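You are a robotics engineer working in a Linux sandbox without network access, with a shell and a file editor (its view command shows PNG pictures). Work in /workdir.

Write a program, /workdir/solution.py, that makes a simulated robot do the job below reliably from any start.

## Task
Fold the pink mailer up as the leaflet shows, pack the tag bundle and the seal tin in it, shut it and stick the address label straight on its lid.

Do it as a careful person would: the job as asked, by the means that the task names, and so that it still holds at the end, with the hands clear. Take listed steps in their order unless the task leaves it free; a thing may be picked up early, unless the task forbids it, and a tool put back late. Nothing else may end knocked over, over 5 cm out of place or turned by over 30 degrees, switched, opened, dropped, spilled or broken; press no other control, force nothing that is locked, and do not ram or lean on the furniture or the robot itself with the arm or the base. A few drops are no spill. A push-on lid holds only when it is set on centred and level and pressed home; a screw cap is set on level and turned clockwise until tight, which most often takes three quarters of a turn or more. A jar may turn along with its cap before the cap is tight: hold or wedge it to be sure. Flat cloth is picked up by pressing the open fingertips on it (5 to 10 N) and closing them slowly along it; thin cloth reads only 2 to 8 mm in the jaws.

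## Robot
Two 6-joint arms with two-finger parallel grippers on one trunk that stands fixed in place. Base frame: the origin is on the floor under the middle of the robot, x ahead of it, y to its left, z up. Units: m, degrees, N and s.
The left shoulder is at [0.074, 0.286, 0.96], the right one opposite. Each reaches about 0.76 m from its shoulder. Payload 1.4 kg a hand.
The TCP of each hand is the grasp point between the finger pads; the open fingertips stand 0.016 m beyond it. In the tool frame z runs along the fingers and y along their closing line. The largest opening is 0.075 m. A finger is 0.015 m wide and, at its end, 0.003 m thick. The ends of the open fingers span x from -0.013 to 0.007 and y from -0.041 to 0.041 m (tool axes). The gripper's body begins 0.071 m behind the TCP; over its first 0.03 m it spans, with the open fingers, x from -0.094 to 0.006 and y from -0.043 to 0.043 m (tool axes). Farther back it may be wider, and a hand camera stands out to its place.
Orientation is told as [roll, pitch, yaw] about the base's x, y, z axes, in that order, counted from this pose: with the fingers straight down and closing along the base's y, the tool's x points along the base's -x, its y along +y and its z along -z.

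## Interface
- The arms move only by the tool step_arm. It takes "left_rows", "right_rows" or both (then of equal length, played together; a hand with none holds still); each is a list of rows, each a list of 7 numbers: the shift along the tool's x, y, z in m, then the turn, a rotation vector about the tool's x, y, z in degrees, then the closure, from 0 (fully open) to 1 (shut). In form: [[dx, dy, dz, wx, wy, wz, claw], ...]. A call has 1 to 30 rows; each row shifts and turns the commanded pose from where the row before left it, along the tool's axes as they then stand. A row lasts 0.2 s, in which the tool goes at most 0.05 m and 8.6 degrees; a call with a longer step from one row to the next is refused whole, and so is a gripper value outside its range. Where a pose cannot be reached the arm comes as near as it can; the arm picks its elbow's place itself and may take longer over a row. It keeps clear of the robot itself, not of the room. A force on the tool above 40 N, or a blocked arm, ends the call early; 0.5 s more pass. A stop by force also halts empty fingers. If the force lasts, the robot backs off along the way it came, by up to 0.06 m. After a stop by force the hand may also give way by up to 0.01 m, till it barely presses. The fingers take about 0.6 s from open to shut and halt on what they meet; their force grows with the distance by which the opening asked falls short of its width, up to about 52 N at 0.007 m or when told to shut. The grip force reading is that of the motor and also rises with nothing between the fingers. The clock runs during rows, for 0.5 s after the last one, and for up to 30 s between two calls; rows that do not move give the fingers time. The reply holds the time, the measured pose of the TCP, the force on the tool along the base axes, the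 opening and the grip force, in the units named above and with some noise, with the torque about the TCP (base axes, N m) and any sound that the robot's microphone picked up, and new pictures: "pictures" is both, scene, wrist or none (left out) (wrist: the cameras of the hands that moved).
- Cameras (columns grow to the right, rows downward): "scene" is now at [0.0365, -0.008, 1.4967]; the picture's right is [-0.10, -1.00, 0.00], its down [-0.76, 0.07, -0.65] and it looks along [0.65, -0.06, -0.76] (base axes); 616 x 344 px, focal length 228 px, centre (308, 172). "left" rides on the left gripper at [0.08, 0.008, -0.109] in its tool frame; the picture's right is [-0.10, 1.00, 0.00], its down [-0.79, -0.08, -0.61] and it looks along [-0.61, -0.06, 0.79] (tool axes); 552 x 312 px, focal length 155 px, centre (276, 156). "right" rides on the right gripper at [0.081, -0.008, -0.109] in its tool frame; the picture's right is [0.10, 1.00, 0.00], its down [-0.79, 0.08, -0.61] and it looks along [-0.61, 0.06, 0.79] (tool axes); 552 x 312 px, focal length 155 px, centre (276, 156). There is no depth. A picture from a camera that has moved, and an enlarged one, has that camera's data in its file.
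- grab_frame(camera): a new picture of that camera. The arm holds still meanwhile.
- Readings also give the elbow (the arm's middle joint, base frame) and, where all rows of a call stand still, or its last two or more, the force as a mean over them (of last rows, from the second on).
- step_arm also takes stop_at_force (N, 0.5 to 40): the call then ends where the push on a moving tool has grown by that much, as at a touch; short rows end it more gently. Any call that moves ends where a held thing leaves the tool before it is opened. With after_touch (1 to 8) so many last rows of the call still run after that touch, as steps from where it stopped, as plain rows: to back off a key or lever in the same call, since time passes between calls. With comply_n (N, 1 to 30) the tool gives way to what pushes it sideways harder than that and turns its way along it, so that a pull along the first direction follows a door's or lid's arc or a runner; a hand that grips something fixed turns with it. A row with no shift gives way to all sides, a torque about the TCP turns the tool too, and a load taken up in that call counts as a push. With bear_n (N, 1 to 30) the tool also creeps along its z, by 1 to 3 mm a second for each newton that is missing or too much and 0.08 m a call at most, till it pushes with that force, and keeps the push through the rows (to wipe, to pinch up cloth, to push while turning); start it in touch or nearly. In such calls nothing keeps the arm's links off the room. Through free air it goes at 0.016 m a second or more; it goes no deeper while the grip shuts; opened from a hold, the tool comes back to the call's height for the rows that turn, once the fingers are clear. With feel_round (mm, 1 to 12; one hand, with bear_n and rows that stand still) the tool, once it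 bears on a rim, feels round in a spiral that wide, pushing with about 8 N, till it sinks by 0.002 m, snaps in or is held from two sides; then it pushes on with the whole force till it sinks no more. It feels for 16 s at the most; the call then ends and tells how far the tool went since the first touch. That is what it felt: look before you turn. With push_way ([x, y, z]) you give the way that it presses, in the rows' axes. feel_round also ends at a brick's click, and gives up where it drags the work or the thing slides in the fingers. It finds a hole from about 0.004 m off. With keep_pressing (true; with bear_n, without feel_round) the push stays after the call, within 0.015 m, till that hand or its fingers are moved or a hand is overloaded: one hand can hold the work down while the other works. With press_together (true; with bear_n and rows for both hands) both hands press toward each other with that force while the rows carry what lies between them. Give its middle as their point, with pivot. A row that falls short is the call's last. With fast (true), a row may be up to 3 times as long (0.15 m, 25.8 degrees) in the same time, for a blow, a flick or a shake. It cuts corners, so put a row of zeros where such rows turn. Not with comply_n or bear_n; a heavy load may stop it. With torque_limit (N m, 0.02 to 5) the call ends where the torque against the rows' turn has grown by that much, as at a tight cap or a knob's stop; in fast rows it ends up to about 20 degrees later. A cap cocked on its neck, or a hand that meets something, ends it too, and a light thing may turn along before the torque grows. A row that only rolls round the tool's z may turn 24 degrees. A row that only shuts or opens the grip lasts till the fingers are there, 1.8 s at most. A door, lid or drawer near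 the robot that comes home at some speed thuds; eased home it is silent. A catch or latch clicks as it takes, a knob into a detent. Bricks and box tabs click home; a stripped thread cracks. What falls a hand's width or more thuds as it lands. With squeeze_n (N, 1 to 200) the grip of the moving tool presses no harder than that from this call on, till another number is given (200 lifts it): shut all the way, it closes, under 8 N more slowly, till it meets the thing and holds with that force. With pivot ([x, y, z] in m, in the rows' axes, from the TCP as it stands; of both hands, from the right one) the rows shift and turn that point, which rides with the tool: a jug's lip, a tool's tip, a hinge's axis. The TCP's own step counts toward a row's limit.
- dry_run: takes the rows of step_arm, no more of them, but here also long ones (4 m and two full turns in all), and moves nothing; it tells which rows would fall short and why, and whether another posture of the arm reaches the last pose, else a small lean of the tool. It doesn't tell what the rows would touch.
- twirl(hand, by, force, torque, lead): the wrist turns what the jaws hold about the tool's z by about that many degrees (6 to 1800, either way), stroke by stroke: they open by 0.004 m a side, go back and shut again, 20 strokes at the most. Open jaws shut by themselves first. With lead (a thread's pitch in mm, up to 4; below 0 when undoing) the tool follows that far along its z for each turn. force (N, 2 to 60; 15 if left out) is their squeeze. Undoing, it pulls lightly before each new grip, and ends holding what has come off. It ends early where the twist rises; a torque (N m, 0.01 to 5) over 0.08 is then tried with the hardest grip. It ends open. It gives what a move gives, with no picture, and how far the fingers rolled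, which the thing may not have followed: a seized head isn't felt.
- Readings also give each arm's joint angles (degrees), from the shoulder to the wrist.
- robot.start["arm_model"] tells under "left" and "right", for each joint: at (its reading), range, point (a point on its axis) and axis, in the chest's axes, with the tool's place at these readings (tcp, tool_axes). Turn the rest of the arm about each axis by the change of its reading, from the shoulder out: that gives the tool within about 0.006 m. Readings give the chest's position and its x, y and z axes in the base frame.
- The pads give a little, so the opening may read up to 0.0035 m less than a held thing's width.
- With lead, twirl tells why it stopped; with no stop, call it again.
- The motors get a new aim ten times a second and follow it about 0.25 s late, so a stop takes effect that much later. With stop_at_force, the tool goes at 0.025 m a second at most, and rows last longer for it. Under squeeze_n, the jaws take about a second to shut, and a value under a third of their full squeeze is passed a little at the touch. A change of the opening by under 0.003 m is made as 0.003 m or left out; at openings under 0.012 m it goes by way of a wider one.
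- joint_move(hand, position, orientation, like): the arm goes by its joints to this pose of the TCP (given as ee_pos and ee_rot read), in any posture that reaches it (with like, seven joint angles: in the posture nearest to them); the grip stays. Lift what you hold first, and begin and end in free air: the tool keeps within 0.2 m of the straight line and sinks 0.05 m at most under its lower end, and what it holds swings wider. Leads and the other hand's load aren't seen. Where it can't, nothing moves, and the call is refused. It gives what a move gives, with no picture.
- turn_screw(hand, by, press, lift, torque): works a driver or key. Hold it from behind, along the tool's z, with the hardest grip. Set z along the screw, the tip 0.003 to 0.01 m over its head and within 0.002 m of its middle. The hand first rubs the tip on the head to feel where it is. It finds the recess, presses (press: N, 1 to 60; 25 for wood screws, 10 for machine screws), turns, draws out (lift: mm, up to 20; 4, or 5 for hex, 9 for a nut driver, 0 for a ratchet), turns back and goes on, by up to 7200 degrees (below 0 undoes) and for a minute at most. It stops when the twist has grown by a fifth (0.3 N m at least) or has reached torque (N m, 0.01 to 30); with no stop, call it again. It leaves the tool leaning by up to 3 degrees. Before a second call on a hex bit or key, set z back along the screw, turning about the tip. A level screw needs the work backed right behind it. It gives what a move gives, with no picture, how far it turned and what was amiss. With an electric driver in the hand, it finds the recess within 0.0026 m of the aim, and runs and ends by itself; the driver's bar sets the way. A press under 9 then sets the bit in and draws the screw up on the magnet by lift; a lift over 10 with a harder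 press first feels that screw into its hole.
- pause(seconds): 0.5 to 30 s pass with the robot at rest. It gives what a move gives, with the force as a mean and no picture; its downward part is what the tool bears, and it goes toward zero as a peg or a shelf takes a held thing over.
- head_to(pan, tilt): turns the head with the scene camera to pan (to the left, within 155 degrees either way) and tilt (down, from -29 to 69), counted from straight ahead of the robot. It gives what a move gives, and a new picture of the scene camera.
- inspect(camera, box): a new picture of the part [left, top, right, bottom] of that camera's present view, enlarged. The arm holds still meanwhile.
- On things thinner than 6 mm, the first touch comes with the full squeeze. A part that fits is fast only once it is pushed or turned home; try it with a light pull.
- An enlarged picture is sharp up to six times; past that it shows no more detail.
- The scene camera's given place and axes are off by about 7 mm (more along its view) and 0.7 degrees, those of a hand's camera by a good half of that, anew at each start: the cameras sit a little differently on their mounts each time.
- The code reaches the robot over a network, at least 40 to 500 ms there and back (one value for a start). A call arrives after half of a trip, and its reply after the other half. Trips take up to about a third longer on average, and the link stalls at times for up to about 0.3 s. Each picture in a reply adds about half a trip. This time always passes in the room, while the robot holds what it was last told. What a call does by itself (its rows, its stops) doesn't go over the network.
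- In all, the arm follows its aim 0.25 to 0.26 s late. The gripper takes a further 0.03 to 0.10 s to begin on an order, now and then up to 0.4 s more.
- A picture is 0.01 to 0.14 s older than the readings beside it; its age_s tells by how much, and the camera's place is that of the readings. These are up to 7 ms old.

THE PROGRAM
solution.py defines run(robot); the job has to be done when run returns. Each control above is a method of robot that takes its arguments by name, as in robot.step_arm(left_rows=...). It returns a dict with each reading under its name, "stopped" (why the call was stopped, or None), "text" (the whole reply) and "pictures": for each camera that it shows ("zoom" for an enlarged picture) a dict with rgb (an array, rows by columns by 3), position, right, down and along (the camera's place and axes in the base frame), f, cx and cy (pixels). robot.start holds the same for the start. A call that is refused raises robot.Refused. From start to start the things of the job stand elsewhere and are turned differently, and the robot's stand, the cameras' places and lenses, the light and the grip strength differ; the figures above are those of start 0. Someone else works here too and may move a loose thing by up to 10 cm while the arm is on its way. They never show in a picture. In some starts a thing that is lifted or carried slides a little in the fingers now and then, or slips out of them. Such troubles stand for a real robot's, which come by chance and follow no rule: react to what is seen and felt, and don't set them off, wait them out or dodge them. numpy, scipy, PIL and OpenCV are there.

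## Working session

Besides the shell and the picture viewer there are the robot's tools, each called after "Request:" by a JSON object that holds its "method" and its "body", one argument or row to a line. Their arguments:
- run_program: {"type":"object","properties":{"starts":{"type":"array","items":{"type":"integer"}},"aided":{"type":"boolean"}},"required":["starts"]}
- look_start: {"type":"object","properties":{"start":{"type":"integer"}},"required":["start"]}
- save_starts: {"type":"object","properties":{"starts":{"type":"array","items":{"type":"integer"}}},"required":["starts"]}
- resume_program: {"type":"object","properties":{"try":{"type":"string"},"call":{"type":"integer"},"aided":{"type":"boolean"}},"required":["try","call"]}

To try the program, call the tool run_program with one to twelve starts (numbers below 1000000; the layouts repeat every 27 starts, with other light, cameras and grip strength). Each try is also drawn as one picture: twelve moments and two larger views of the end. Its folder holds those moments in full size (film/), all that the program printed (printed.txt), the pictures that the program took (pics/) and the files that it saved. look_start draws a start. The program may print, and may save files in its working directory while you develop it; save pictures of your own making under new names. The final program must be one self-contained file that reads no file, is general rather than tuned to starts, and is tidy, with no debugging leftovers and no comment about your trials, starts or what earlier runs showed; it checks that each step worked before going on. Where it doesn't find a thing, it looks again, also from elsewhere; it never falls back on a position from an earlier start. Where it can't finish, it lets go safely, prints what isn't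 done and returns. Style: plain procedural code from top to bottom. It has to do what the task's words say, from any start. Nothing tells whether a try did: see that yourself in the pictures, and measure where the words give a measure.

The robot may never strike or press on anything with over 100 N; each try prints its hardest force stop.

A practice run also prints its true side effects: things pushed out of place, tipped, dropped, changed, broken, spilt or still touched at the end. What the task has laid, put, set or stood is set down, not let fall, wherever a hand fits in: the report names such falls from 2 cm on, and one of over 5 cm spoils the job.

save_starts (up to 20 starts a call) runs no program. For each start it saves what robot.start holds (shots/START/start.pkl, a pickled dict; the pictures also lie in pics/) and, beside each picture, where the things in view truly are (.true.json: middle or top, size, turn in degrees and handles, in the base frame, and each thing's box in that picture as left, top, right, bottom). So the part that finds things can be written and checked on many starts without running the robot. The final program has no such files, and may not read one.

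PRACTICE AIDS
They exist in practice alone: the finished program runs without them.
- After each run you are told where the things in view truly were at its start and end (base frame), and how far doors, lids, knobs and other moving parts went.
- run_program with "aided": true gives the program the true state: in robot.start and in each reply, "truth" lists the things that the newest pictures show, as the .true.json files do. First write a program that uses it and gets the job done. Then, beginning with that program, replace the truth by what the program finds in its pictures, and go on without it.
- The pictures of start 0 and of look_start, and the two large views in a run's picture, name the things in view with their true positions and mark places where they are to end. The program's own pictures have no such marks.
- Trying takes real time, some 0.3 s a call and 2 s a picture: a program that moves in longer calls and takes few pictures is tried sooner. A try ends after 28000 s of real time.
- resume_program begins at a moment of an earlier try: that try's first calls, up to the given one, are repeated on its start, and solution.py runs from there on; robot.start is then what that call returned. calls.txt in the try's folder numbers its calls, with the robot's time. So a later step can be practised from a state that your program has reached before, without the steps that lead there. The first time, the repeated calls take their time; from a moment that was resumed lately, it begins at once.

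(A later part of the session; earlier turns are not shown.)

```bash
cd /workdir; cat src/j_pack.py; cat dev/hooks.py
```

```text
#= Packing
# Each of the goods: width, length, the height of what is seen of it, and its x in the mailer.
GOODS={'tag bundle':(0.042,0.076,0.015,-35),'seal tin':(0.05,0.05,0.017,26)}
# How far in front of the label the goods are laid out on the board.
ROW={'tag bundle':0.09,'seal tin':0.167}
def is_inside(point): return (np.abs((point-S['box']['p'])@S['box']['R'])[:2]<[0.075,0.05]).all()
def ground(point):
    """The height of the board, the mailer's base or the desk at a place."""
    return BOARD_TOP if on_board(point) else DESK+CARD*is_inside(point)
def on_ground(point): return np.r_[point[:2],ground(point)]
def sight(name,cam,centre,half):
    """Find one of the goods in a picture, from which the label and the empty mailer are blacked out."""
    rgb=np.array(cam['rgb']); corners=placed(S['label'],block((-33,33),(-45,45),[0])); looks='packed '+name if is_inside(centre) and 'tag' in name else name
    if ((corners-cam['p'])@cam['R'][:,2]).min()>0.03: cv2.fillConvexPoly(rgb,cv2.convexHull(project(cam,corners).astype('i4')),0)
    if not is_inside(centre): rgb[silhouette(frames(S['box']),cam)>0]=0
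    for reach in (half,0.02):
        thing=locate(looks,dict(cam,rgb=rgb),on_ground(centre)+GOODS[name][2]*Z,reach); centre=thing['p']
    log_sight(name,cam,thing)
    return dict(thing,p=on_ground(centre))
def note_label(cam,half):
    """Look for the label on its feeder; that it has moved is believed only on a clear sight."""
    before=S['label']; label=locate('label',cam,before['p'],half); log_sight('address label',cam,label)
    same=np.linalg.norm(label['p']-before['p'])<0.035 and abs(heading(before['R'].T@label['R']))<15; found=label['score']>(1 if same else 1.35)
    if found: place_feeder(label)
    return found
def note_goods(name,cam):
    """Look for a thing where it was last seen, then in its place on the board, then around both."""
    places=[S['goods'][name]['p']] if name in S['goods'] else []
    for half,centre in [(half,centre) for half in (0.03,0.13) for centre in places+[placed(S['label'],-ROW[name]*Y)]]:
        thing=sight(name,cam,centre,half)
        if thing['score']>0.65: S['goods'][name]=thing; return True
    return False
def overlook(wanted):
    """Look down on the board from the right hand, until the wanted thing has been seen."""
    if is_parked('right'): note_label(snapshot(S['label']['p'],0.16),0.11)
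    board=placed(S['label'],np.array([0,-0.06,-0.05]))
    for stance in viewpoints('right',board,3,14):
        travel('right',stance,0.04); cam=seen_by('right'); seen={'label':note_label(cam,0.03)}
        for name in GOODS:
            if name in S['packed']: continue
            seen[name]=note_goods(name,cam)
        if seen['label'] and seen[wanted]: return True
def seek(name):
    """Look for a thing on the board, then around it, then on the way to the mailer."""
    if overlook(name): return
    park(); board=placed(S['label'],-0.1*Y)*[1,1,0]+DESK*Z
    for centre in (board,(board+S['box']['p'])/2,S['box']['p']):
        thing=sight(name,snapshot(centre,0.22),centre,0.18)
        if thing['score']>0.65: S['goods'][name]=thing; return
    raise RuntimeError('cannot find the '+name)
def goods_balls(name,thing):
    outline=np.pad(LOOKS[name][1][0][2],((0,0),(0,1)))
    return thinned(thick(placed(thing,np.linspace(outline,np.roll(outline,1,0),7).reshape(-1,3))+0.012*Z,0.003))
def besides(name): return np.concatenate([goods_balls(*good) for good in S['goods'].items() if good[0]!=name]+[raised(card(S['box'])),S['room']])
def tried_before(tips,axes):
    """A cost for stances like those that did not work."""
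    return sum(8*(np.linalg.norm(tips-tip,axis=1)<0.03)*(axes[:,:,2]@R[:,2]>0.94) for tip,R,*_ in S['tried'])
def graspings(hand,name,thing,claw,shift):
    """Stances that take a thing by its width, this far along its length, and what they cost."""
    oblong=LOOKS[name][0]>1; yaws=[a+b for a in (0,180) for b in range(-16,17,8)] if oblong else range(0,360,15)
    choices=np.array([(yaw,slope,lean) for yaw in yaws for slope in (-10,-5,0,5,10) for lean in np.arange(-52.5,53,7.5)])
    axes=thing['R']@Rotation.from_euler('ZXY',choices,degrees=True).as_matrix()@DOWN; along=thing['R'][:,0]*np.sign(np.cos(np.radians(choices[:,:1])))
    tips=thing['p']+shift*along+(0.003 if oblong else 0.011)*axes[:,:,2]*[1,1,0]+(0.0015-(fingertips(claw)@axes[:,2].T).min(0))[:,None]*Z
    cost=(choices[:,1]/(6 if oblong else 4))**2+(choices[:,2]/60)**2+oblong*(wrapped(choices[:,0],180)/15)**2+shortfall(-axes[:,2]@unit([-0.5,0,0.87]),0.7)/3
    fine=reachable(hand,tips,axes)>1; tips,axes,cost=tips[fine],axes[fine],(cost+tried_before(tips,axes))[fine]; things=thinned(besides(name)); things=things[np.linalg.norm(things[:,:3]-thing['p'],axis=1)<0.35]
    if fine.any(): cost+=np.max([trouble(hand,tips+up*Z,axes,claw,things,0.013) for up in (0,0.03,0.08)],0)+0.5*shortfall(gap(hand,tips,axes,claw,S['feeder']),0.025)
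    # What lies under the label cannot be lifted without touching its glue.
    return tips,axes,cost+3*shortfall(cdist(goods_balls(name,thing)[:,:2],S['sticky'][:,:2]).min(),0.016)
def berth(name):
    """How the thing is to lie in the mailer: at its usual x, or else where there is room."""
    width,_,_,usual=GOODS[name]; taken=np.concatenate([NOTHING]+[goods_balls(other,S['goods'][other]) for other in S['packed']])
    places=[spot(S['box'],'base',x,0,0.75) for x in [side*(usual+more) for more in range(0,23,3) for side in (1,-1)]]
    return dict(p=max(places,key=lambda place:min(cdist([place[:2]],taken[:,:2]).min(initial=1),width/2+0.009)),R=S['box']['R']@turn(Z,90))
def holds(name):
    """The hands, each with the places along a thing's length at which it may take it."""
    return [(hand,shift) for hand in HANDS for shift in ((-0.016,0,0.016) if LOOKS[name][0]>1 else (0,))]
def awkwardness(name,thing): return min(graspings(hand,name,thing,closure(GOODS[name][0]+0.016),shift)[2].min(initial=99) for hand,shift in holds(name))
def plan_transfer(name,goals):
    """The hand and the stances that take a thing to one of these goals, nearly level."""
    width,length,*_=GOODS[name]; claw=closure(width+0.016); options=[]
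    for hand,shift in holds(name):
        picks=graspings(hand,name,S['goods'][name],claw,shift)
        for goal in goals if len(picks[2]) else ():
            ends=graspings(hand,name,goal,closure(width+0.007),shift); slant=cdist(picks[1][:,2],ends[1][:,2]); cost=2*picks[2][:,None]+ends[2]+(slant*length/0.01)**2+abs(shift)*60
            if not cost.size: continue
            i,j=np.unravel_index(cost.argmin(),cost.shape); placing=ends[0][j]+slant[i,j]*(length/2+abs(shift))*Z,ends[1][j],1
            options.append((cost[i,j],(transfer,hand,(picks[0][i],picks[1][i],claw),placing,goal)))
    return cheapest(options)
def open_places(name):
    """A few roomy places on the desk, near the right arm, where a thing can be gripped afresh."""
    points=grid((0.45,-0.2),0.21,0.03,DESK).reshape(-1,3); things=besides(name); room=np.minimum(cdist(points[:,:2],things[:,:2]).min(1),space(planar(points))+0.05)
    cost=shortfall(room,0.14)+shortfall(inside_edge(points),0.13)+10*np.abs(np.abs(planar(points-shoulder('right')))-0.47); chosen=[]
    for point in points[np.argsort(cost)[:30]]:
        if all(np.linalg.norm(point-other)>0.08 for other in chosen): chosen.append(point)
    return [dict(p=point,R=turn(Z,np.degrees(np.angle(planar(point-shoulder('right'))))+yaw)) for point in chosen[:3] for yaw in (0,-50,50)[:3 if LOOKS[name][0]>1 else 1]]
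def shunned(name): return thinned(np.r_[besides(name),thick(S['sticky'],0.009)])
def hoverings(tips,axes):
    """Places over a stance from which to come down: straight above it, or farther and farther back."""
    return [tips+0.055*way/np.linalg.norm(way,axis=-1,keepdims=True) for way in [Z-share*axes[...,2] for share in (0,1,3)]]
def plan_shove(name):
    """The hand and stances that push a thing by its side, or drag it by its top, to where it is easier to take."""
    thing=S['goods'][name]; things=shunned(name); low=things[things[:,2]<BOARD_TOP+0.03,:2]; own=goods_balls(name,thing); oblong=LOOKS[name][0]>1; options=[]
    for ahead in [thing['R']@turn(Z,angle)[:,0] for angle in range(0,360,45)]:
        half=((own[:,:3]-thing['p'])@ahead).max(); square=np.abs(ahead@thing['R']).max()>0.9
        for length in (0.03,0.06,0.13):
            goal=dict(thing,p=on_ground(thing['p']+length*ahead)); swept=np.concatenate([own[:,:2]+far*ahead[:2] for far in (length/2,length)])
            if cdist(swept,low).min()<min(0.015,cdist(own[:,:2],low).min()-0.003) or inside_edge(goal['p'])<0.07: continue
            behind=[on_ground(thing['p']+(max(far,0)-half-0.012)*ahead)+(min(far,0)+0.012)*ahead+0.005*Z for far in np.linspace(-0.018,length-0.004,7)]
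            ways=[(behind,own,0)] if square or not oblong else []
            leads=[lead for lead in np.outer((0,-0.019,0.019),thing['R'][:,0]) if oblong and lead@ahead>-0.001]
            ways+=[([on_ground(thing['p']+far*ahead)+lead+0.017*Z for far in np.linspace(0,length,7)],NOTHING,4) for lead in leads]
            cost,stances=cheapest([plan_slide(hand,*way,things) for hand in HANDS for way in ways])
            if cost<32: options.append((max(cost,3*cost-22)+2*awkwardness(name,goal)+30*length+4,(shove,*stances,goal)))
    return cheapest(options)
def plan_slide(hand,path,beside,force,things):
    """The shut fingertips' way along a path, coming down beside some things and bearing down with force."""
    lowest=(CORNERS@STANCES[:,2].T).min(0); tips=np.array(path)[:,None]-lowest[:,None]*Z
    # Only steep fingers meet a top with their pads, which grip it.
    steep=(STANCES[:,2,2]<-0.75)&((np.r_[FINGER[6:9],FINGER[6:9]*[1,-1,1]]@STANCES[:,2].T).min(0)>lowest+0.01)
    fine=(reachable(hand,np.r_[tips,tips[:1]+0.025*Z],STANCES)>3).all(0)&(steep|(not force)); tips,axes=tips[:,fine],STANCES[fine]
    if not fine.any(): return np.inf,None
    above=np.min([trouble(hand,row,axes,1,things,0.016) for row in hoverings(tips[0],axes)],0)
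    cost=np.max([above]+[trouble(hand,row,axes,1,things,0.016) for row in (tips[0]+0.022*Z,*tips[::3],tips[-1]+0.05*Z)],0)+1+axes[:,2,2]
    cost+=3*shortfall(gap(hand,tips[0],axes,1,beside+[0,0,0.005,0]),0.009)+tried_before(tips[0],axes)/2; k=cost.argmin()
    return cost[k],(hand,[(tip,axes[k],1,-force*Z) for tip in tips[:,k]])
def plan_step(name):
    """The next thing to do: pack the thing, set it down where it can be gripped afresh, or push it."""
    cost,plan=plan_transfer(name,[berth(name)]); log('direct %.1f'%cost)
    if cost>22: more,relay=plan_transfer(name,open_places(name)); cost,plan=cheapest([(cost,plan),(more+6,relay)]); log('relay %.1f'%more)
    if cost>30:
        more,push=plan_shove(name); log('shove %.1f now %.1f'%(more,2*awkwardness(name,S['goods'][name])))
        if more<2*awkwardness(name,S['goods'][name]): return push
    return affordable((cost,plan),'pack the '+name,90)
def land(hand,name,stance,force):
    """Set the hand down at a thing as its own camera sees it; how far off the stance that is, or None if it was moved."""
    above=cheapest([(trouble(hand,tip,*stance[1:3],shunned(name),0.016)+k,tip) for k,tip in enumerate(hoverings(*stance[:2]))])[1]
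    def arrive(): park(OTHER[hand]); travel(hand,(above,*stance[1:3])); settle(hand,2)
    def touch(off):
        start=(stance[0]+off,*stance[1:3]); go(hand,lifted_by(start,0.023)); settle(hand)
        return off+Z*touch_down(hand,start,force)
    arrive(); cam=seen_by(hand); before=S['goods'][name]; thing=sight(name,cam,before['p'],0.12); seen=thing['score']>0.75
    # The label may hide the thing from here, and a flat view tells its distance poorly.
    off=(thing['p']-before['p'])*seen; ray=unit(before['p']-cam['p']); sideways=(off-ray*(off@ray))*[1,1,0]
    if np.linalg.norm(off)>0.03 or np.linalg.norm(sideways)>0.018:
        S['goods'][name]=thing; seek(name); seen=False; sideways=np.zeros(3)
        if np.linalg.norm(S['goods'][name]['p']-before['p'])>0.012: return None
        arrive()
    S['tried'].append(stance); first=touch(sideways)
    # The touch tells how high the camera truly was, and so how far off the thing lies.
    more=seen*(off-sideways+ray*first[2]/ray[2])*[1,1,0]; far=np.linalg.norm(more); log('land',sideways*1000,more*1000)
    if far<0.005 or first[2]>0.008: return first
    go(hand,lifted_by((stance[0]+first,*stance[1:3]),0.02))
    return touch(first+more*min(1,0.02/far)+Z*max(0,-0.012-first[2]))
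def shove(name,hand,way,goal):
    push=way[0][3]; ahead=unit((way[-1][0]-way[0][0])*[1,1,0]); before=S['goods'][name]['p']
    off=land(hand,name,way[0],-push[2]) if push.any() else land(hand,name,lifted_by(way[0],-0.005),2)
    if off is None: return
    log_peek(); way=[(tip+off,R,1,push-0.4*push[2]*ahead) for tip,R,*_ in way]
    follow(hand,way+way[-1:]*3,3,push.any()); log_lag(hand,'shove'); log_peek(); tip,R,*_=way[-1]
    go(hand,[(tip-0.008*ahead*(not push.any())+height*Z,R,1) for height in (0.004,0.05)]); S['goods'][name]=goal; seek(name)
    if np.linalg.norm(S['goods'][name]['p']-before)>0.02: S['tried'].pop()
def check_load(hand,name):
    log('load',name,opening(hand))
    if opening(hand)<0.004: S[hand]['load']=None
    if not -0.012<opening(hand)-GOODS[name][0]<0.008: raise RuntimeError('the %s is not in the jaws'%name)
def transfer(name,hand,picking,placing,goal):
    tip,R,claw=picking; off=land(hand,name,picking,3); ajar=closure(GOODS[name][0]+0.007)
    if off is None: return
    if off[2]>0.008: raise RuntimeError('a finger came down on something')
    S[hand]['load']=picking=(tip+np.minimum(off,[1,1,0]),R,claw); go(hand,(None,None,1,-2*Z),hold=8,squeeze_n=25); check_load(hand,name); S['tried'].pop(); log_peek()
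    go(hand,[(*picking[:2],1),lifted_by(picking,0.08,1)],step=0.015); check_load(hand,name); check_mailer()
    travel(hand,lifted_by(placing,0.09),0.05); go(hand,lifted_by(placing,0.07)); settle(hand,2); check_load(hand,name)
    if touch_down(hand,placing,2,0.01)>0.019: raise RuntimeError('the %s met something'%name)
    log_peek(); go(hand,(None,None,ajar),hold=3); S[hand]['load']=None; S['goods'][name]=goal
    go(hand,lifted_by(placing,0.08,ajar),step=0.015,squeeze_n=200)
    return is_inside(goal['p'])
def pack(name):
    for other in list(S['packed']): is_packed(other)
    seek(name)
    for _ in range(8):
        action,*plan=plan_step(name)
        if action(name,*plan): return
    raise RuntimeError('the %s could not be lined up'%name)
def is_packed(name):
    box=S['box']; thing=sight(name,snapshot(box['p'],0.12),box['p'],0.06)
    if thing['score']>0.5 and is_inside(thing['p']): S['goods'][name]=thing; S['packed'].add(name)
    return name in S['packed']
def pack_up():
    for name in GOODS: step(name[:3],insist,'pack the '+name,lambda:is_packed(name),at_home,pack,name)
import pickle,base64,time,os,traceback,sys
from PIL import Image
np.set_printoptions(precision=3,suppress=True,linewidth=190)
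BLOBS=[]
DEV=dict(n=0,pic=0,skip=None,stop=None,truth=[],t=time.time())
def log(*a):
    with open('log.txt','a') as f: print('[%d]'%DEV['n'],*a,file=f)
def log_if(c,*a):
    if c: log(*a)
def log_trace(e):
    if not isinstance(e,RuntimeError): log('TRACE',traceback.format_exc()[-900:])
class Counted:
    def __init__(s,robot): s._r=robot; s.start=robot.start; s.Refused=robot.Refused
    def __getattr__(s,name):
        def call(**kw):
            r=getattr(s._r,name)(**kw); DEV['n']+=1
            if isinstance(r,dict):
                if 'truth' in r and r.get('pictures'): DEV['truth']=r['truth']
                for l in r['text'].split('\n'):
                    if 'heard' in l: log('  SOUND',l)
                open('raw.txt','a').write('[%d] F %s %s %s\n'%(DEV['n'],[int(np.linalg.norm(r[h+'_ft_force'])) for h in HANDS if h+'_ft_force' in r],name,[l[:150] for l in r['text'].split('\n') if not re.match('(left|right|chest|head|t:)',l)]))
                if r.get('stopped'): log('  stopped:',r['stopped'][:90])
                if re.search("other arm|robot's body",r['text']): log('  ~ANGLES',[r.get(h+'_joint angles') for h in HANDS],[r.get(h+'_finger_gap') for h in HANDS],re.search("other arm|robot's body",r['text'])[0])
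            return r
        return call
SHORT={n:''.join(w[0] for w in n.split()).upper() if ' ' in n else n for n in CREASES}; SHORT.update({'left wing':'LG','right wing':'RG'})
TN={'front':'front wall','back':'back wall','lid':'lid','tuck':'tuck flap'}
for w in HANDS: TN.update({w+' front ear':w+' front ear',w+' back ear':w+' back ear',w+' wall':w+' outer wall',w+' rim':w+' wall top',w+' lining':w+' inner wall',w+' wing':w+' lid wing'})
def true_parts():
    T={t['name'].replace('pink mailer ',''):t for t in DEV['truth']}; m=T.get('pink mailer')
    if m and 'back wall' not in T and m['tilt']<3:
        kids=[n for n in ('left back ear','right back ear') if n in T]
        if kids:
            b=dict(lying_at(*m['centre'][:2],m['yaw']),**dict.fromkeys(CREASES,0)); b.update({n:T[n]['now'] for n in kids})
            def off(a): return sum((spot(dict(b,back=a),n,(109.4 if 'right' in n else -109.4),85.3)[2]-T[n]['centre'][2])**2+((spot(dict(b,back=a),n,(109.4 if 'right' in n else -109.4),85.3)-T[n]['centre'])@b['R'][:,1])**2 for n in kids)
            T['back wall']=dict(now=min(range(0,180),key=off)+0.01)
    return T
def true_text(box=None):
    T=true_parts(); s=''
    if 'pink mailer' in T: m=T['pink mailer']; s+='T(%d %d %d %d t%d) '%(*[round(1000*v) for v in m['centre']],m['yaw'],m['tilt'])
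    for n in CREASES:
        t=T[TN[n]]['now'] if TN[n] in T else None; e=box[n] if box else None
        if (n in S['locked'] and box) or max(abs(t or 0),abs(e or 0))<3: continue
        s+=' %s %s'%(SHORT[n],'?' if t is None else '%.0f'%t)+('' if e is None or (t is not None and abs(e-t)<3.5) else '/%.0f'%e)
    return s
def save(im,tag):
    DEV['pic']+=1; Image.fromarray(np.ascontiguousarray(im)).save('v%03d_%03d_%s.jpg'%(DEV['n'],DEV['pic'],tag),quality=88)
def light(cam): return {k:cam[k] for k in ('p','R','f','centre','rgb','robot') if k in cam}
def log_picture(cam,tag,box=None):
    im=np.array(cam['rgb'])
    if box:
        for u in visible_borders(box,cam)[1][::2]: cv2.circle(im,tuple(np.round(u).astype(int)),1,(0,255,0),-1)
    save(im,tag)
    if tag!='look': log('   ',tag,true_text())
def log_look(cam,guesses,ranges,tilt,quality):
    b=S['box']; log('  look (%d %d %d t%d) %.2f'%(*(b['p'][:2]*1000).round(),round(heading(b['R'])),round(tilt_of(b)),quality['share']),true_text(b)); log_picture(cam,'look',b)
    pickle.dump(dict(cam=light(cam),guesses=guesses,ranges=ranges,tilt=tilt,locked=set(S['locked']),truth=DEV['truth'],box=b),open('look%03d.pkl'%DEV['n'],'wb'))
def log_peek(tag='peek'):
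    if DEV.get('peek',1): log_picture(snapshot(S['box']['p']+0.05*Z,0.15),tag)
def log_lag(hand,tag): log('    %s %s lag'%(tag,hand),(lag(hand)@S['box']['R']*1000).round().astype(int),'push %.1f'%np.linalg.norm(S[hand]['push']))
def log_survey(cam):
    T=true_parts(); L=S['label']; t=T.get('address label'); log('survey label',L['p'][:2],round(heading(L['R'])),'%.2f'%L['score'],t and (t['centre'][:2],t['yaw']),'edge',S['edge'][0][1].round(3),S['edge'][1].round(3))
    if S['left']['flaws'] is not USUAL_FLAWS:
        im=np.array(cam['rgb']); z=snapshot(placed(L,np.array([0,-0.08,-0.04])),0.16); pickle.dump(dict(cam=light(cam),zoom=light(z),truth=DEV['truth'],box=S['box'],label=L),open('survey.pkl','wb'))
        for u in project(cam,S['room'][:,:3]): cv2.circle(im,tuple(np.round(u).astype(int)),1,(255,0,0),-1)
        cv2.line(im,*[tuple(project(cam,S['edge'][0]*S['edge'][1]+np.cross(Z,S['edge'][0])*y+Z*DESK).astype(int)) for y in (-0.3,0.4)],(0,255,255)); save(im,'room')
def log_sight(name,cam,thing):
    t=true_parts().get(name); log('  sight',name,(thing['p']*1000).round(),round(heading(thing['R'])),'%.2f'%thing['score'],t and ((np.array(t['centre'])*1000).round(),t['yaw'],t['tilt']))
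    im=np.array(cam['rgb'])
    for u in project(cam,goods_balls(name,thing)[:,:3]-0.012*Z) if name in GOODS else project(cam,placed(thing,block((-30,0,30),(-42.5,0,42.5),[0]))): cv2.circle(im,tuple(np.round(np.clip(u,-999,9999)).astype(int)),1,(255,0,0),-1)
    save(im,'sight'); pickle.dump(dict(cam=light(cam),name=name,thing=thing,truth=DEV['truth'],label=S['label'],box=S['box']),open('sight%03d.pkl'%DEV['n'],'wb'))
def log_label(tag):
    cam=snapshot(S['box']['p']+0.06*Z,0.11); save(cam['rgb'],tag); T=true_parts(); t,m=T.get('address label'),T.get('pink mailer')
    if t and m: log('  LABEL',tag,((np.array(t['centre'])-m['centre'])@turn(Z,m['yaw'])*1000).round(),'yaw',wrapped(t['yaw']-m['yaw'],180),'tilt',t['tilt'],t.get('foot_top_z'))
def log_flaws(views,before,flaws,count):
    log('flaws',count,flaws['left'][10:13]*1000,flaws['right'][10:13]*1000); pickle.dump(dict(views=[dict(v,cam=light(v['cam'])) for v in views],box=before),open('views.pkl','wb'))
def step(tag,action,*a,**k):
    if DEV['skip']:
        if DEV['skip']!=tag: return
        DEV['skip']=None
    st={k:v for k,v in S.items() if k not in('robot','reply')}; st['reply']={k:v for k,v in S['reply'].items() if k not in ('pictures','truth')}
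    pickle.dump((DEV['n'],tag,st),open('mark_%s.pkl'%tag,'wb')); log('#### %s  t=%.0f real=%.0f'%(tag,S['reply'].get('t',0),time.time()-DEV['t']))
    if DEV['stop']==tag: raise KeyboardInterrupt
    action(*a,**k)
_run=run
def print(*a,_print=print,**k):
    _print(*a,**k)
    if 'file' not in k and re.match('Not done|The ',str(a[0])): log('RESULT',*a)
def run(robot):
    robot=Counted(robot)
    if BLOBS:
        import zlib
        DEV['n'],DEV['skip'],st=min((pickle.loads(zlib.decompress(base64.b64decode(b))) for b in BLOBS),key=lambda b:abs(b[2]['reply'].get('t',0)-robot.start.get('t',0))+sum(np.abs(np.subtract(b[2]['reply'][h+'_joint angles'],robot.start.get(h+'_joint angles',0))).sum() for h in HANDS)*('left_joint angles' in robot.start)); log('resumed',st['reply'].get('t'),robot.start.get('t')); S.update(st,robot=robot); S.setdefault('seen',True); S.setdefault('tried',[]); S['head']['rgb']=np.zeros((344,616,3),'u1')
    else: begin(robot)
    try: globals().get('experiment',dev_job)(); log('FINISHED real=%.0f'%(time.time()-DEV['t']))
    except KeyboardInterrupt: log('HALT')
    except Exception: log('FAILED',traceback.format_exc()[-(90 if 'could not' in traceback.format_exc()[-90:] else 700):])
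    if DEV.get('away',1): robot.head_to(pan=150,tilt=-25)
def dev_job():
    if not BLOBS: return _run(S['robot'])
    step('ready',get_ready)
    for f in ('fold_up','pack_up','shut_up','label_up'):
        if f in globals(): globals()[f]()
_insist=insist
def insist(what,done,action,*a,**k):
    if DEV.get('once',1) and 'slide' not in what and 'turn' not in what and 'place' not in what: k['tries']=DEV.get('once',1)
    _insist(what,done,action,*a,**k)
```

```bash
cd /workdir; cat src/d_see.py; cat dev/ed.py; cat dev/s.sh; cat dev/f.sh
```

```text
#= Fitting the mailer to a picture
def camera(picture):
    axes=Rotation.from_matrix(np.array([picture['right'],picture['down'],picture['along']]).T).as_matrix()
    return dict(p=np.array(picture['position'],float),R=axes,f=picture['f'],centre=np.array([picture['cx'],picture['cy']])-0.5,rgb=picture['rgb'])
def shifted(cam,change,about):
    """The camera moved by change[:3] and turned by change[3:] about a point."""
    R=rotation(change[3:6])
    return dict(cam,R=R@cam['R'],p=about+R@(cam['p']-about)+change[:3])
def project(cam,points):
    local=(points-cam['p'])@cam['R']
    return cam['centre']+cam['f']*local[...,:2]/np.maximum(local[...,2:],1e-3)
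def blur(image,sigma): return cv2.GaussianBlur(image,(0,0),sigma)
def tints(rgb):
    """Red and blue against green, less the cast that shows on the wood, and the brightness."""
    r,g,b=cv2.split(blur(rgb.astype('f4'),0.7)); red,blue,light=(r-g)/(r+g+20),(b-g)/(b+g+20),(r+g+b)/3
    wood=(red-blue>0.28)&(red+blue<0)&(light>55); cast=float(np.median((red+blue)[wood]))/2+0.043 if wood.mean()>0.02 else 0
    return red-cast,blue-cast,light
def lines(image,floor):
    """Edges as doubled-angle vectors, so that both flanks of a thin line add up."""
    dy,dx=np.gradient(image)
    return np.dstack([dx*dx-dy*dy,2*dx*dy])/(dx*dx+dy*dy+floor**2)[...,None]
def prepared(cam):
    """The camera with its picture sorted into pink card, wood, edges and what the robot hides."""
    red,blue,light=tints(cam['rgb']); magenta=np.clip(red+blue,-0.12,0.16)
    pink=ramp(magenta,0.02,0.08)*ramp(red,0.01,0.05)*ramp(light,15,30)
    wood=ramp(red-blue,0.14,0.24)*ramp(-magenta,-0.02,0.02)*ramp(light,35,55)
    near=cv2.dilate(blur(pink,1),np.ones((7,7)))[...,None]; edges=(lines(np.log(light+15),0.045)+lines(pink,0.15))*near
    robot=cv2.morphologyEx((cam.get('robot',0)*(pink+wood<0.4)).astype('u1'),cv2.MORPH_OPEN,np.ones((3,3)))
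    return dict(cam,pink=pink,wood=wood,magenta=magenta,edges=blur(edges,0.8),wide_edges=blur(edges,2)*1.5,worth=(pink-0.25-0.75*wood)*(1-robot),hidden=cv2.dilate(robot,np.ones((7,7))))
def silhouette(placed,cam,shrink=1):
    mask=np.zeros(np.array(cam['rgb'].shape[:2])//shrink,'u1')
    for name,(R,p) in placed.items():
        corners=PANELS[name]['outline']@R.T+p
        if ((corners-cam['p'])@cam['R'][:,2]).min()>0.01: cv2.fillPoly(mask,[np.round(((project(cam,corners)+0.5)/shrink-0.5)*16).astype('i4')],1,shift=4)
    return mask
def border_points(box,cam):
    """The panels' rotations and shifts, and their borders on the faces toward the camera."""
    R,p=map(np.array,zip(*frames(box).values())); facing=R[:,:,2]*np.sign(np.sum(R[:,:,2]*(cam['p']-p),1))[:,None]
    return R,p,np.einsum('nij,nj->ni',R[OWNER],BORDER)+(p+facing*CARD/2)[OWNER]
def visible_borders(box,cam):
    """The border points that show as edges: indices, pixels, outward normals, length in pixels."""
    R,p,points=border_points(box,cam); eye=np.einsum('kji,kj->ki',R,cam['p']-p)[:,None]; rays=(points-cam['p'])@R
    share=-eye[...,2]/(rays[...,2]+1e-9); hidden=((share>0)&(share<0.9985)&(panel_at(eye+share[...,None]*rays)==np.arange(len(R))[:,None])).any(0)
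    uv=project(cam,points); outward=np.einsum('nij,nj->ni',R[OWNER],OUTWARD)
    along=project(cam,points+0.001*np.cross(R[OWNER,:,2],outward))-uv; length=np.linalg.norm(along,axis=1)+1e-9
    normal=along[:,::-1]*[1,-1]/length[:,None]; normal*=np.sign(np.sum(normal*(project(cam,points+0.001*outward)-uv),1))[:,None]
    smooth=(BEYOND>=0)&(np.sum(R[OWNER,:,2]*R[BEYOND,:,2],1)>0.9); height,width=cam['pink'].shape
    inside=(uv>4).all(1)&(uv<[width-5,height-5]).all(1)&((points-cam['p'])@cam['R'][:,2]>0.03)
    i=np.flatnonzero(inside&~hidden&~smooth); i=i[cam['hidden'][tuple(uv[i,::-1].astype(int).T)]==0]
    return i,uv[i],normal[i],length[i]*np.where(BEYOND[i]<0,6,3)
def edge_strength(edges,uv,normal):
    pixel=np.round(uv).astype(int); found=edges[np.clip(pixel[...,1],0,len(edges)-1),np.clip(pixel[...,0],0,edges.shape[1]-1)]
    return found[...,0]*(normal[...,0]**2-normal[...,1]**2)+found[...,1]*2*normal[...,0]*normal[...,1]
def likeness(box,cam):
    """How well a state of the mailer explains the picture's pink area and edges."""
    _,uv,normal,length=visible_borders(box,cam); cell=tuple((uv[:,::-1]/2).astype(int).T)
    # Borders that fall on one another share the edge that they lie on.
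    crowd=np.zeros(np.array(cam['pink'].shape)//2,'f4'); np.add.at(crowd,cell,length); length=length/np.maximum(1,blur(crowd,1.6)[cell]*2)
    return length@(np.minimum(edge_strength(cam['wide_edges'],uv,normal),0.7)-0.22)+0.12*cv2.sumElems(silhouette(frames(box),cam)*cam['worth'])[0]
def matches(box,cam,reach,inner):
    """For each visible border point, the nearest edge of the picture across it."""
    i,uv,normal,_=visible_borders(box,cam); mask=silhouette(frames(box),cam).astype('f4'); steps=np.arange(-reach-4,reach+4.1,0.5)
    outline=(sample(mask,uv+2.5*normal)<0.1)&(sample(mask,uv+5*normal)<0.1)&(sample(mask,uv-2.5*normal)>0.9)
    path=uv[:,None]+steps[:,None]*normal[:,None]; magenta,pink,wood=(sample(cam[k],path) for k in ('magenta','pink','wood'))
    drop=(magenta[:,6:-10]-magenta[:,10:-6])/0.15*pink[:,2:-14]*(1-pink[:,14:-2])*(0.5*inner+wood[:,14:-2])
    strength=np.where(outline[:,None],drop,0.6*inner*edge_strength(cam['edges'],path[:,8:-8],normal[:,None]))
    steps=steps[8:-8]; peak=np.argmax(strength*(1-0.4*(steps/reach)**2),1); weight=np.maximum(strength,0)**2*(np.abs(steps-steps[peak,None])<1.6)
    offset=weight@steps/(weight.sum(1)+1e-9); good=strength.max(1)>0.25
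    return dict(i=i[good],uv=(uv+offset[:,None]*normal)[good],normal=normal[good],weight=np.where(outline,1,0.4)[good],tried=int((outline|inner).sum()))
def fit(make,x,spread,reaches,inner=False):
    """Refine the numbers x, from which make() builds a mailer and a camera, on the edges."""
    x=np.array(x,float); spread=np.array(spread,float); first=x.copy(); identity=np.eye(len(x))
    def errors(x,found):
        box,cam=make(x)
        return np.sum((project(cam,border_points(box,cam)[2][found['i']])-found['uv'])*found['normal'],1)
    for reach in reaches:
        found=matches(*make(x),reach,inner); error=errors(x,found); change=np.zeros(len(x))
        slopes=np.array([(errors(x+0.01*step,found)-error)/0.01 for step in np.diag(spread)]).T
        for scale in np.maximum(reach/np.array([2,4,8]),[1.2,1,0.8]):
            weight=found['weight']/(1+((error+slopes@change)/scale)**2)**2/max(scale,1.5)**2; certainty=slopes.T@(slopes*weight[:,None])+identity
            change=-np.linalg.solve(certainty,slopes.T@(weight*error)+(x-first)/spread)
        x=x+change*spread
    agreeing=int(np.sum(np.abs(error+slopes@change)<1.5))
    return x,dict(agreeing=agreeing,share=agreeing/max(found['tried'],1),doubt=np.sqrt(np.diag(np.linalg.inv(certainty)))*spread)
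def slid(box,x,y,yaw): return dict(box,p=box['p']+[x,y,0],R=turn(Z,yaw)@box['R'])
def best_places(box,cam,reach,yaws):
    """For each turn of the mailer, the shift within reach at which its silhouette fits best."""
    worth=cv2.resize(cam['worth'],None,fx=0.25,fy=0.25,interpolation=cv2.INTER_AREA); middle=box['p']+0.03*Z
    per_metre=(project(cam,middle+0.01*np.array([X,Y]))-project(cam,middle))/0.01/4; pad=int(reach*np.abs(per_metre).max())+1
    padded=np.pad(worth,pad); shifts=np.dstack(np.meshgrid(*[np.arange(-pad,pad+1)]*2))@np.linalg.inv(per_metre); far=np.linalg.norm(shifts,axis=2)>reach; found=[]
    for yaw in yaws:
        mask=silhouette(frames(slid(box,0,0,yaw)),cam,4).astype('f4'); score=cv2.matchTemplate(padded,mask,cv2.TM_CCORR)-1e6*far
        found.append((score.max(),slid(box,*shifts.reshape(-1,2)[score.argmax()],yaw)))
    return [state for _,state in sorted(found,key=lambda f:-f[0])]
def scanned(box,name,angles,merit,onward=None):
    """The best angle for one crease; the onward crease may bend back to make up for it."""
    states=[dict(box,**{name:angle}) for angle in [box[name],*angles]]
    if onward: states+=[dict(box,**{name:box[name]+step,onward:box[onward]-share*step}) for step in (-30,-24,-18,-12,-6,6,12,18) for share in (0.7,1,1.3)]
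    return max(states,key=merit)
def refined(box,cam,spreads,reaches):
    def make(x): return dict(tipped(slid(box,*x[:3]),x[3]),**dict(zip(CREASES,x[4:]))),cam
    x,quality=fit(make,[0,0,0,0]+[box[n] for n in CREASES],spreads,reaches,True)
    return make(x)[0],quality
def estimate(guesses,cam,moved,tilt=0.01):
    """The state of the mailer in a picture. The creases that were moved may have any angle."""
    guess=guesses[0]; free=sorted((n for n in CREASES if n not in S['locked'] and (n in moved or guess[n] or not n.endswith(('rim','lining')))),key=lambda n:n not in moved)
    spreads=[0.02,0.02,5,tilt]+[6 if n in moved else 3 if n in free else 0.01 for n in CREASES]; onward={'back':'lid','lid':'tuck'}
    def merit(box): return likeness(box,cam)-sum((0.1 if n in moved else 0.3 if guess[n] else 0.6)*abs(box[n]-guess[n])+max(0,min(0,guess[n])-box[n]-3) for n in free)
    def improved(box,names,step):
        for name in names:
            angles=np.arange(min(0,guess[name])-12,126,step) if name in moved else box[name]+step*np.array([-4,-3,-2,-1,1,2,3,4])
            box=scanned(box,name,angles,merit,onward.get(name) if box[name]>10 else None)
        box=max([box]+best_places(box,cam,0.02,(-6,-3,0,3,6))[:2],key=merit)
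        return refined(box,cam,spreads,(8,5,3))
    rough=[improved(box,[n for n in free if n in moved or abs(guess[n])>12],6) for box in guesses+best_places(guess,cam,0.04,range(-18,19,3))[:1]]
    box,quality=max(rough,key=lambda option:merit(option[0]))
    for step in (6,3): box,quality=improved(box,free,step)
    return dict(box,**{n:0 for n in free if abs(box[n])<7 and (n!='lid' or box['back']<66)}),quality
def sub(f,a,b):
    p='/workdir/src/'+f; s=open(p).read(); assert s.count(a)==1,(f,a[:50],s.count(a)); open(p,'w').write(s.replace(a,b))
def redef(f,name,text):
    import re
    p='/workdir/src/'+f; s=open(p).read(); m=re.search(r'^def %s\(.*?(?=^\S|\Z)'%name,s,re.S|re.M); assert m,name
    open(p,'w').write(s[:m.start()]+text.lstrip('\n')+s[m.end():])
#!/bin/bash
# usage: s.sh RUNGLOB... : short summary of each run
for g in "$@"; do for d in /workdir/runs/$g*/; do echo "=== $(basename $d) $(grep -c '' $d/calls.txt) calls"; python3 - $d <<'P'
import sys,re
L=open(sys.argv[1]+'log.txt').read().split('\n'); out=[]; tag=None; n=0
for l in L:
    m=re.match(r'\[(\d+)\] (.*)',l)
    if not m: continue
    t=m[2].strip()
    if t.startswith('####'): out.append(' %s@%s:'%(t.split()[1],m[1]))
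    elif t.startswith('=='): out.append('n' if 'slide' in t or 'toward' in t else '*')
    elif re.match('RESULT|SNAG|STOP|FINISHED|FAILED|HALT|askew|LABEL end|stopped: stopped.*(force|blocked)',t): out.append(' <%s %s>'%(m[1],t[:70]))
    elif t.startswith('poor'): out.append('p')
    elif t.startswith('!!'): out.append('!')
    elif ' cost ' in t and float(t.split()[-1])>12: out.append('{%s}'%t.replace('the ','').replace(' cost',''))
print(re.sub('!+','!',''.join(out))); print(L[-3] if 'FAILED' in '\n'.join(L[-14:]) else '')
P
done; done
#!/bin/bash
# usage: f.sh RUN START from to
cut -c1-${C:-130} /workdir/runs/$1_start$2/log.txt | grep -v '^  \+[~^F]\|sight\|held thing' | awk -F'[][]' -v a=$3 -v b=$4 '$2>=a && $2<=b' | grep -v 'push the mailer\|== slide\|nudge' | sed 's/^\[\([0-9]*\)\] */\1 /'
```

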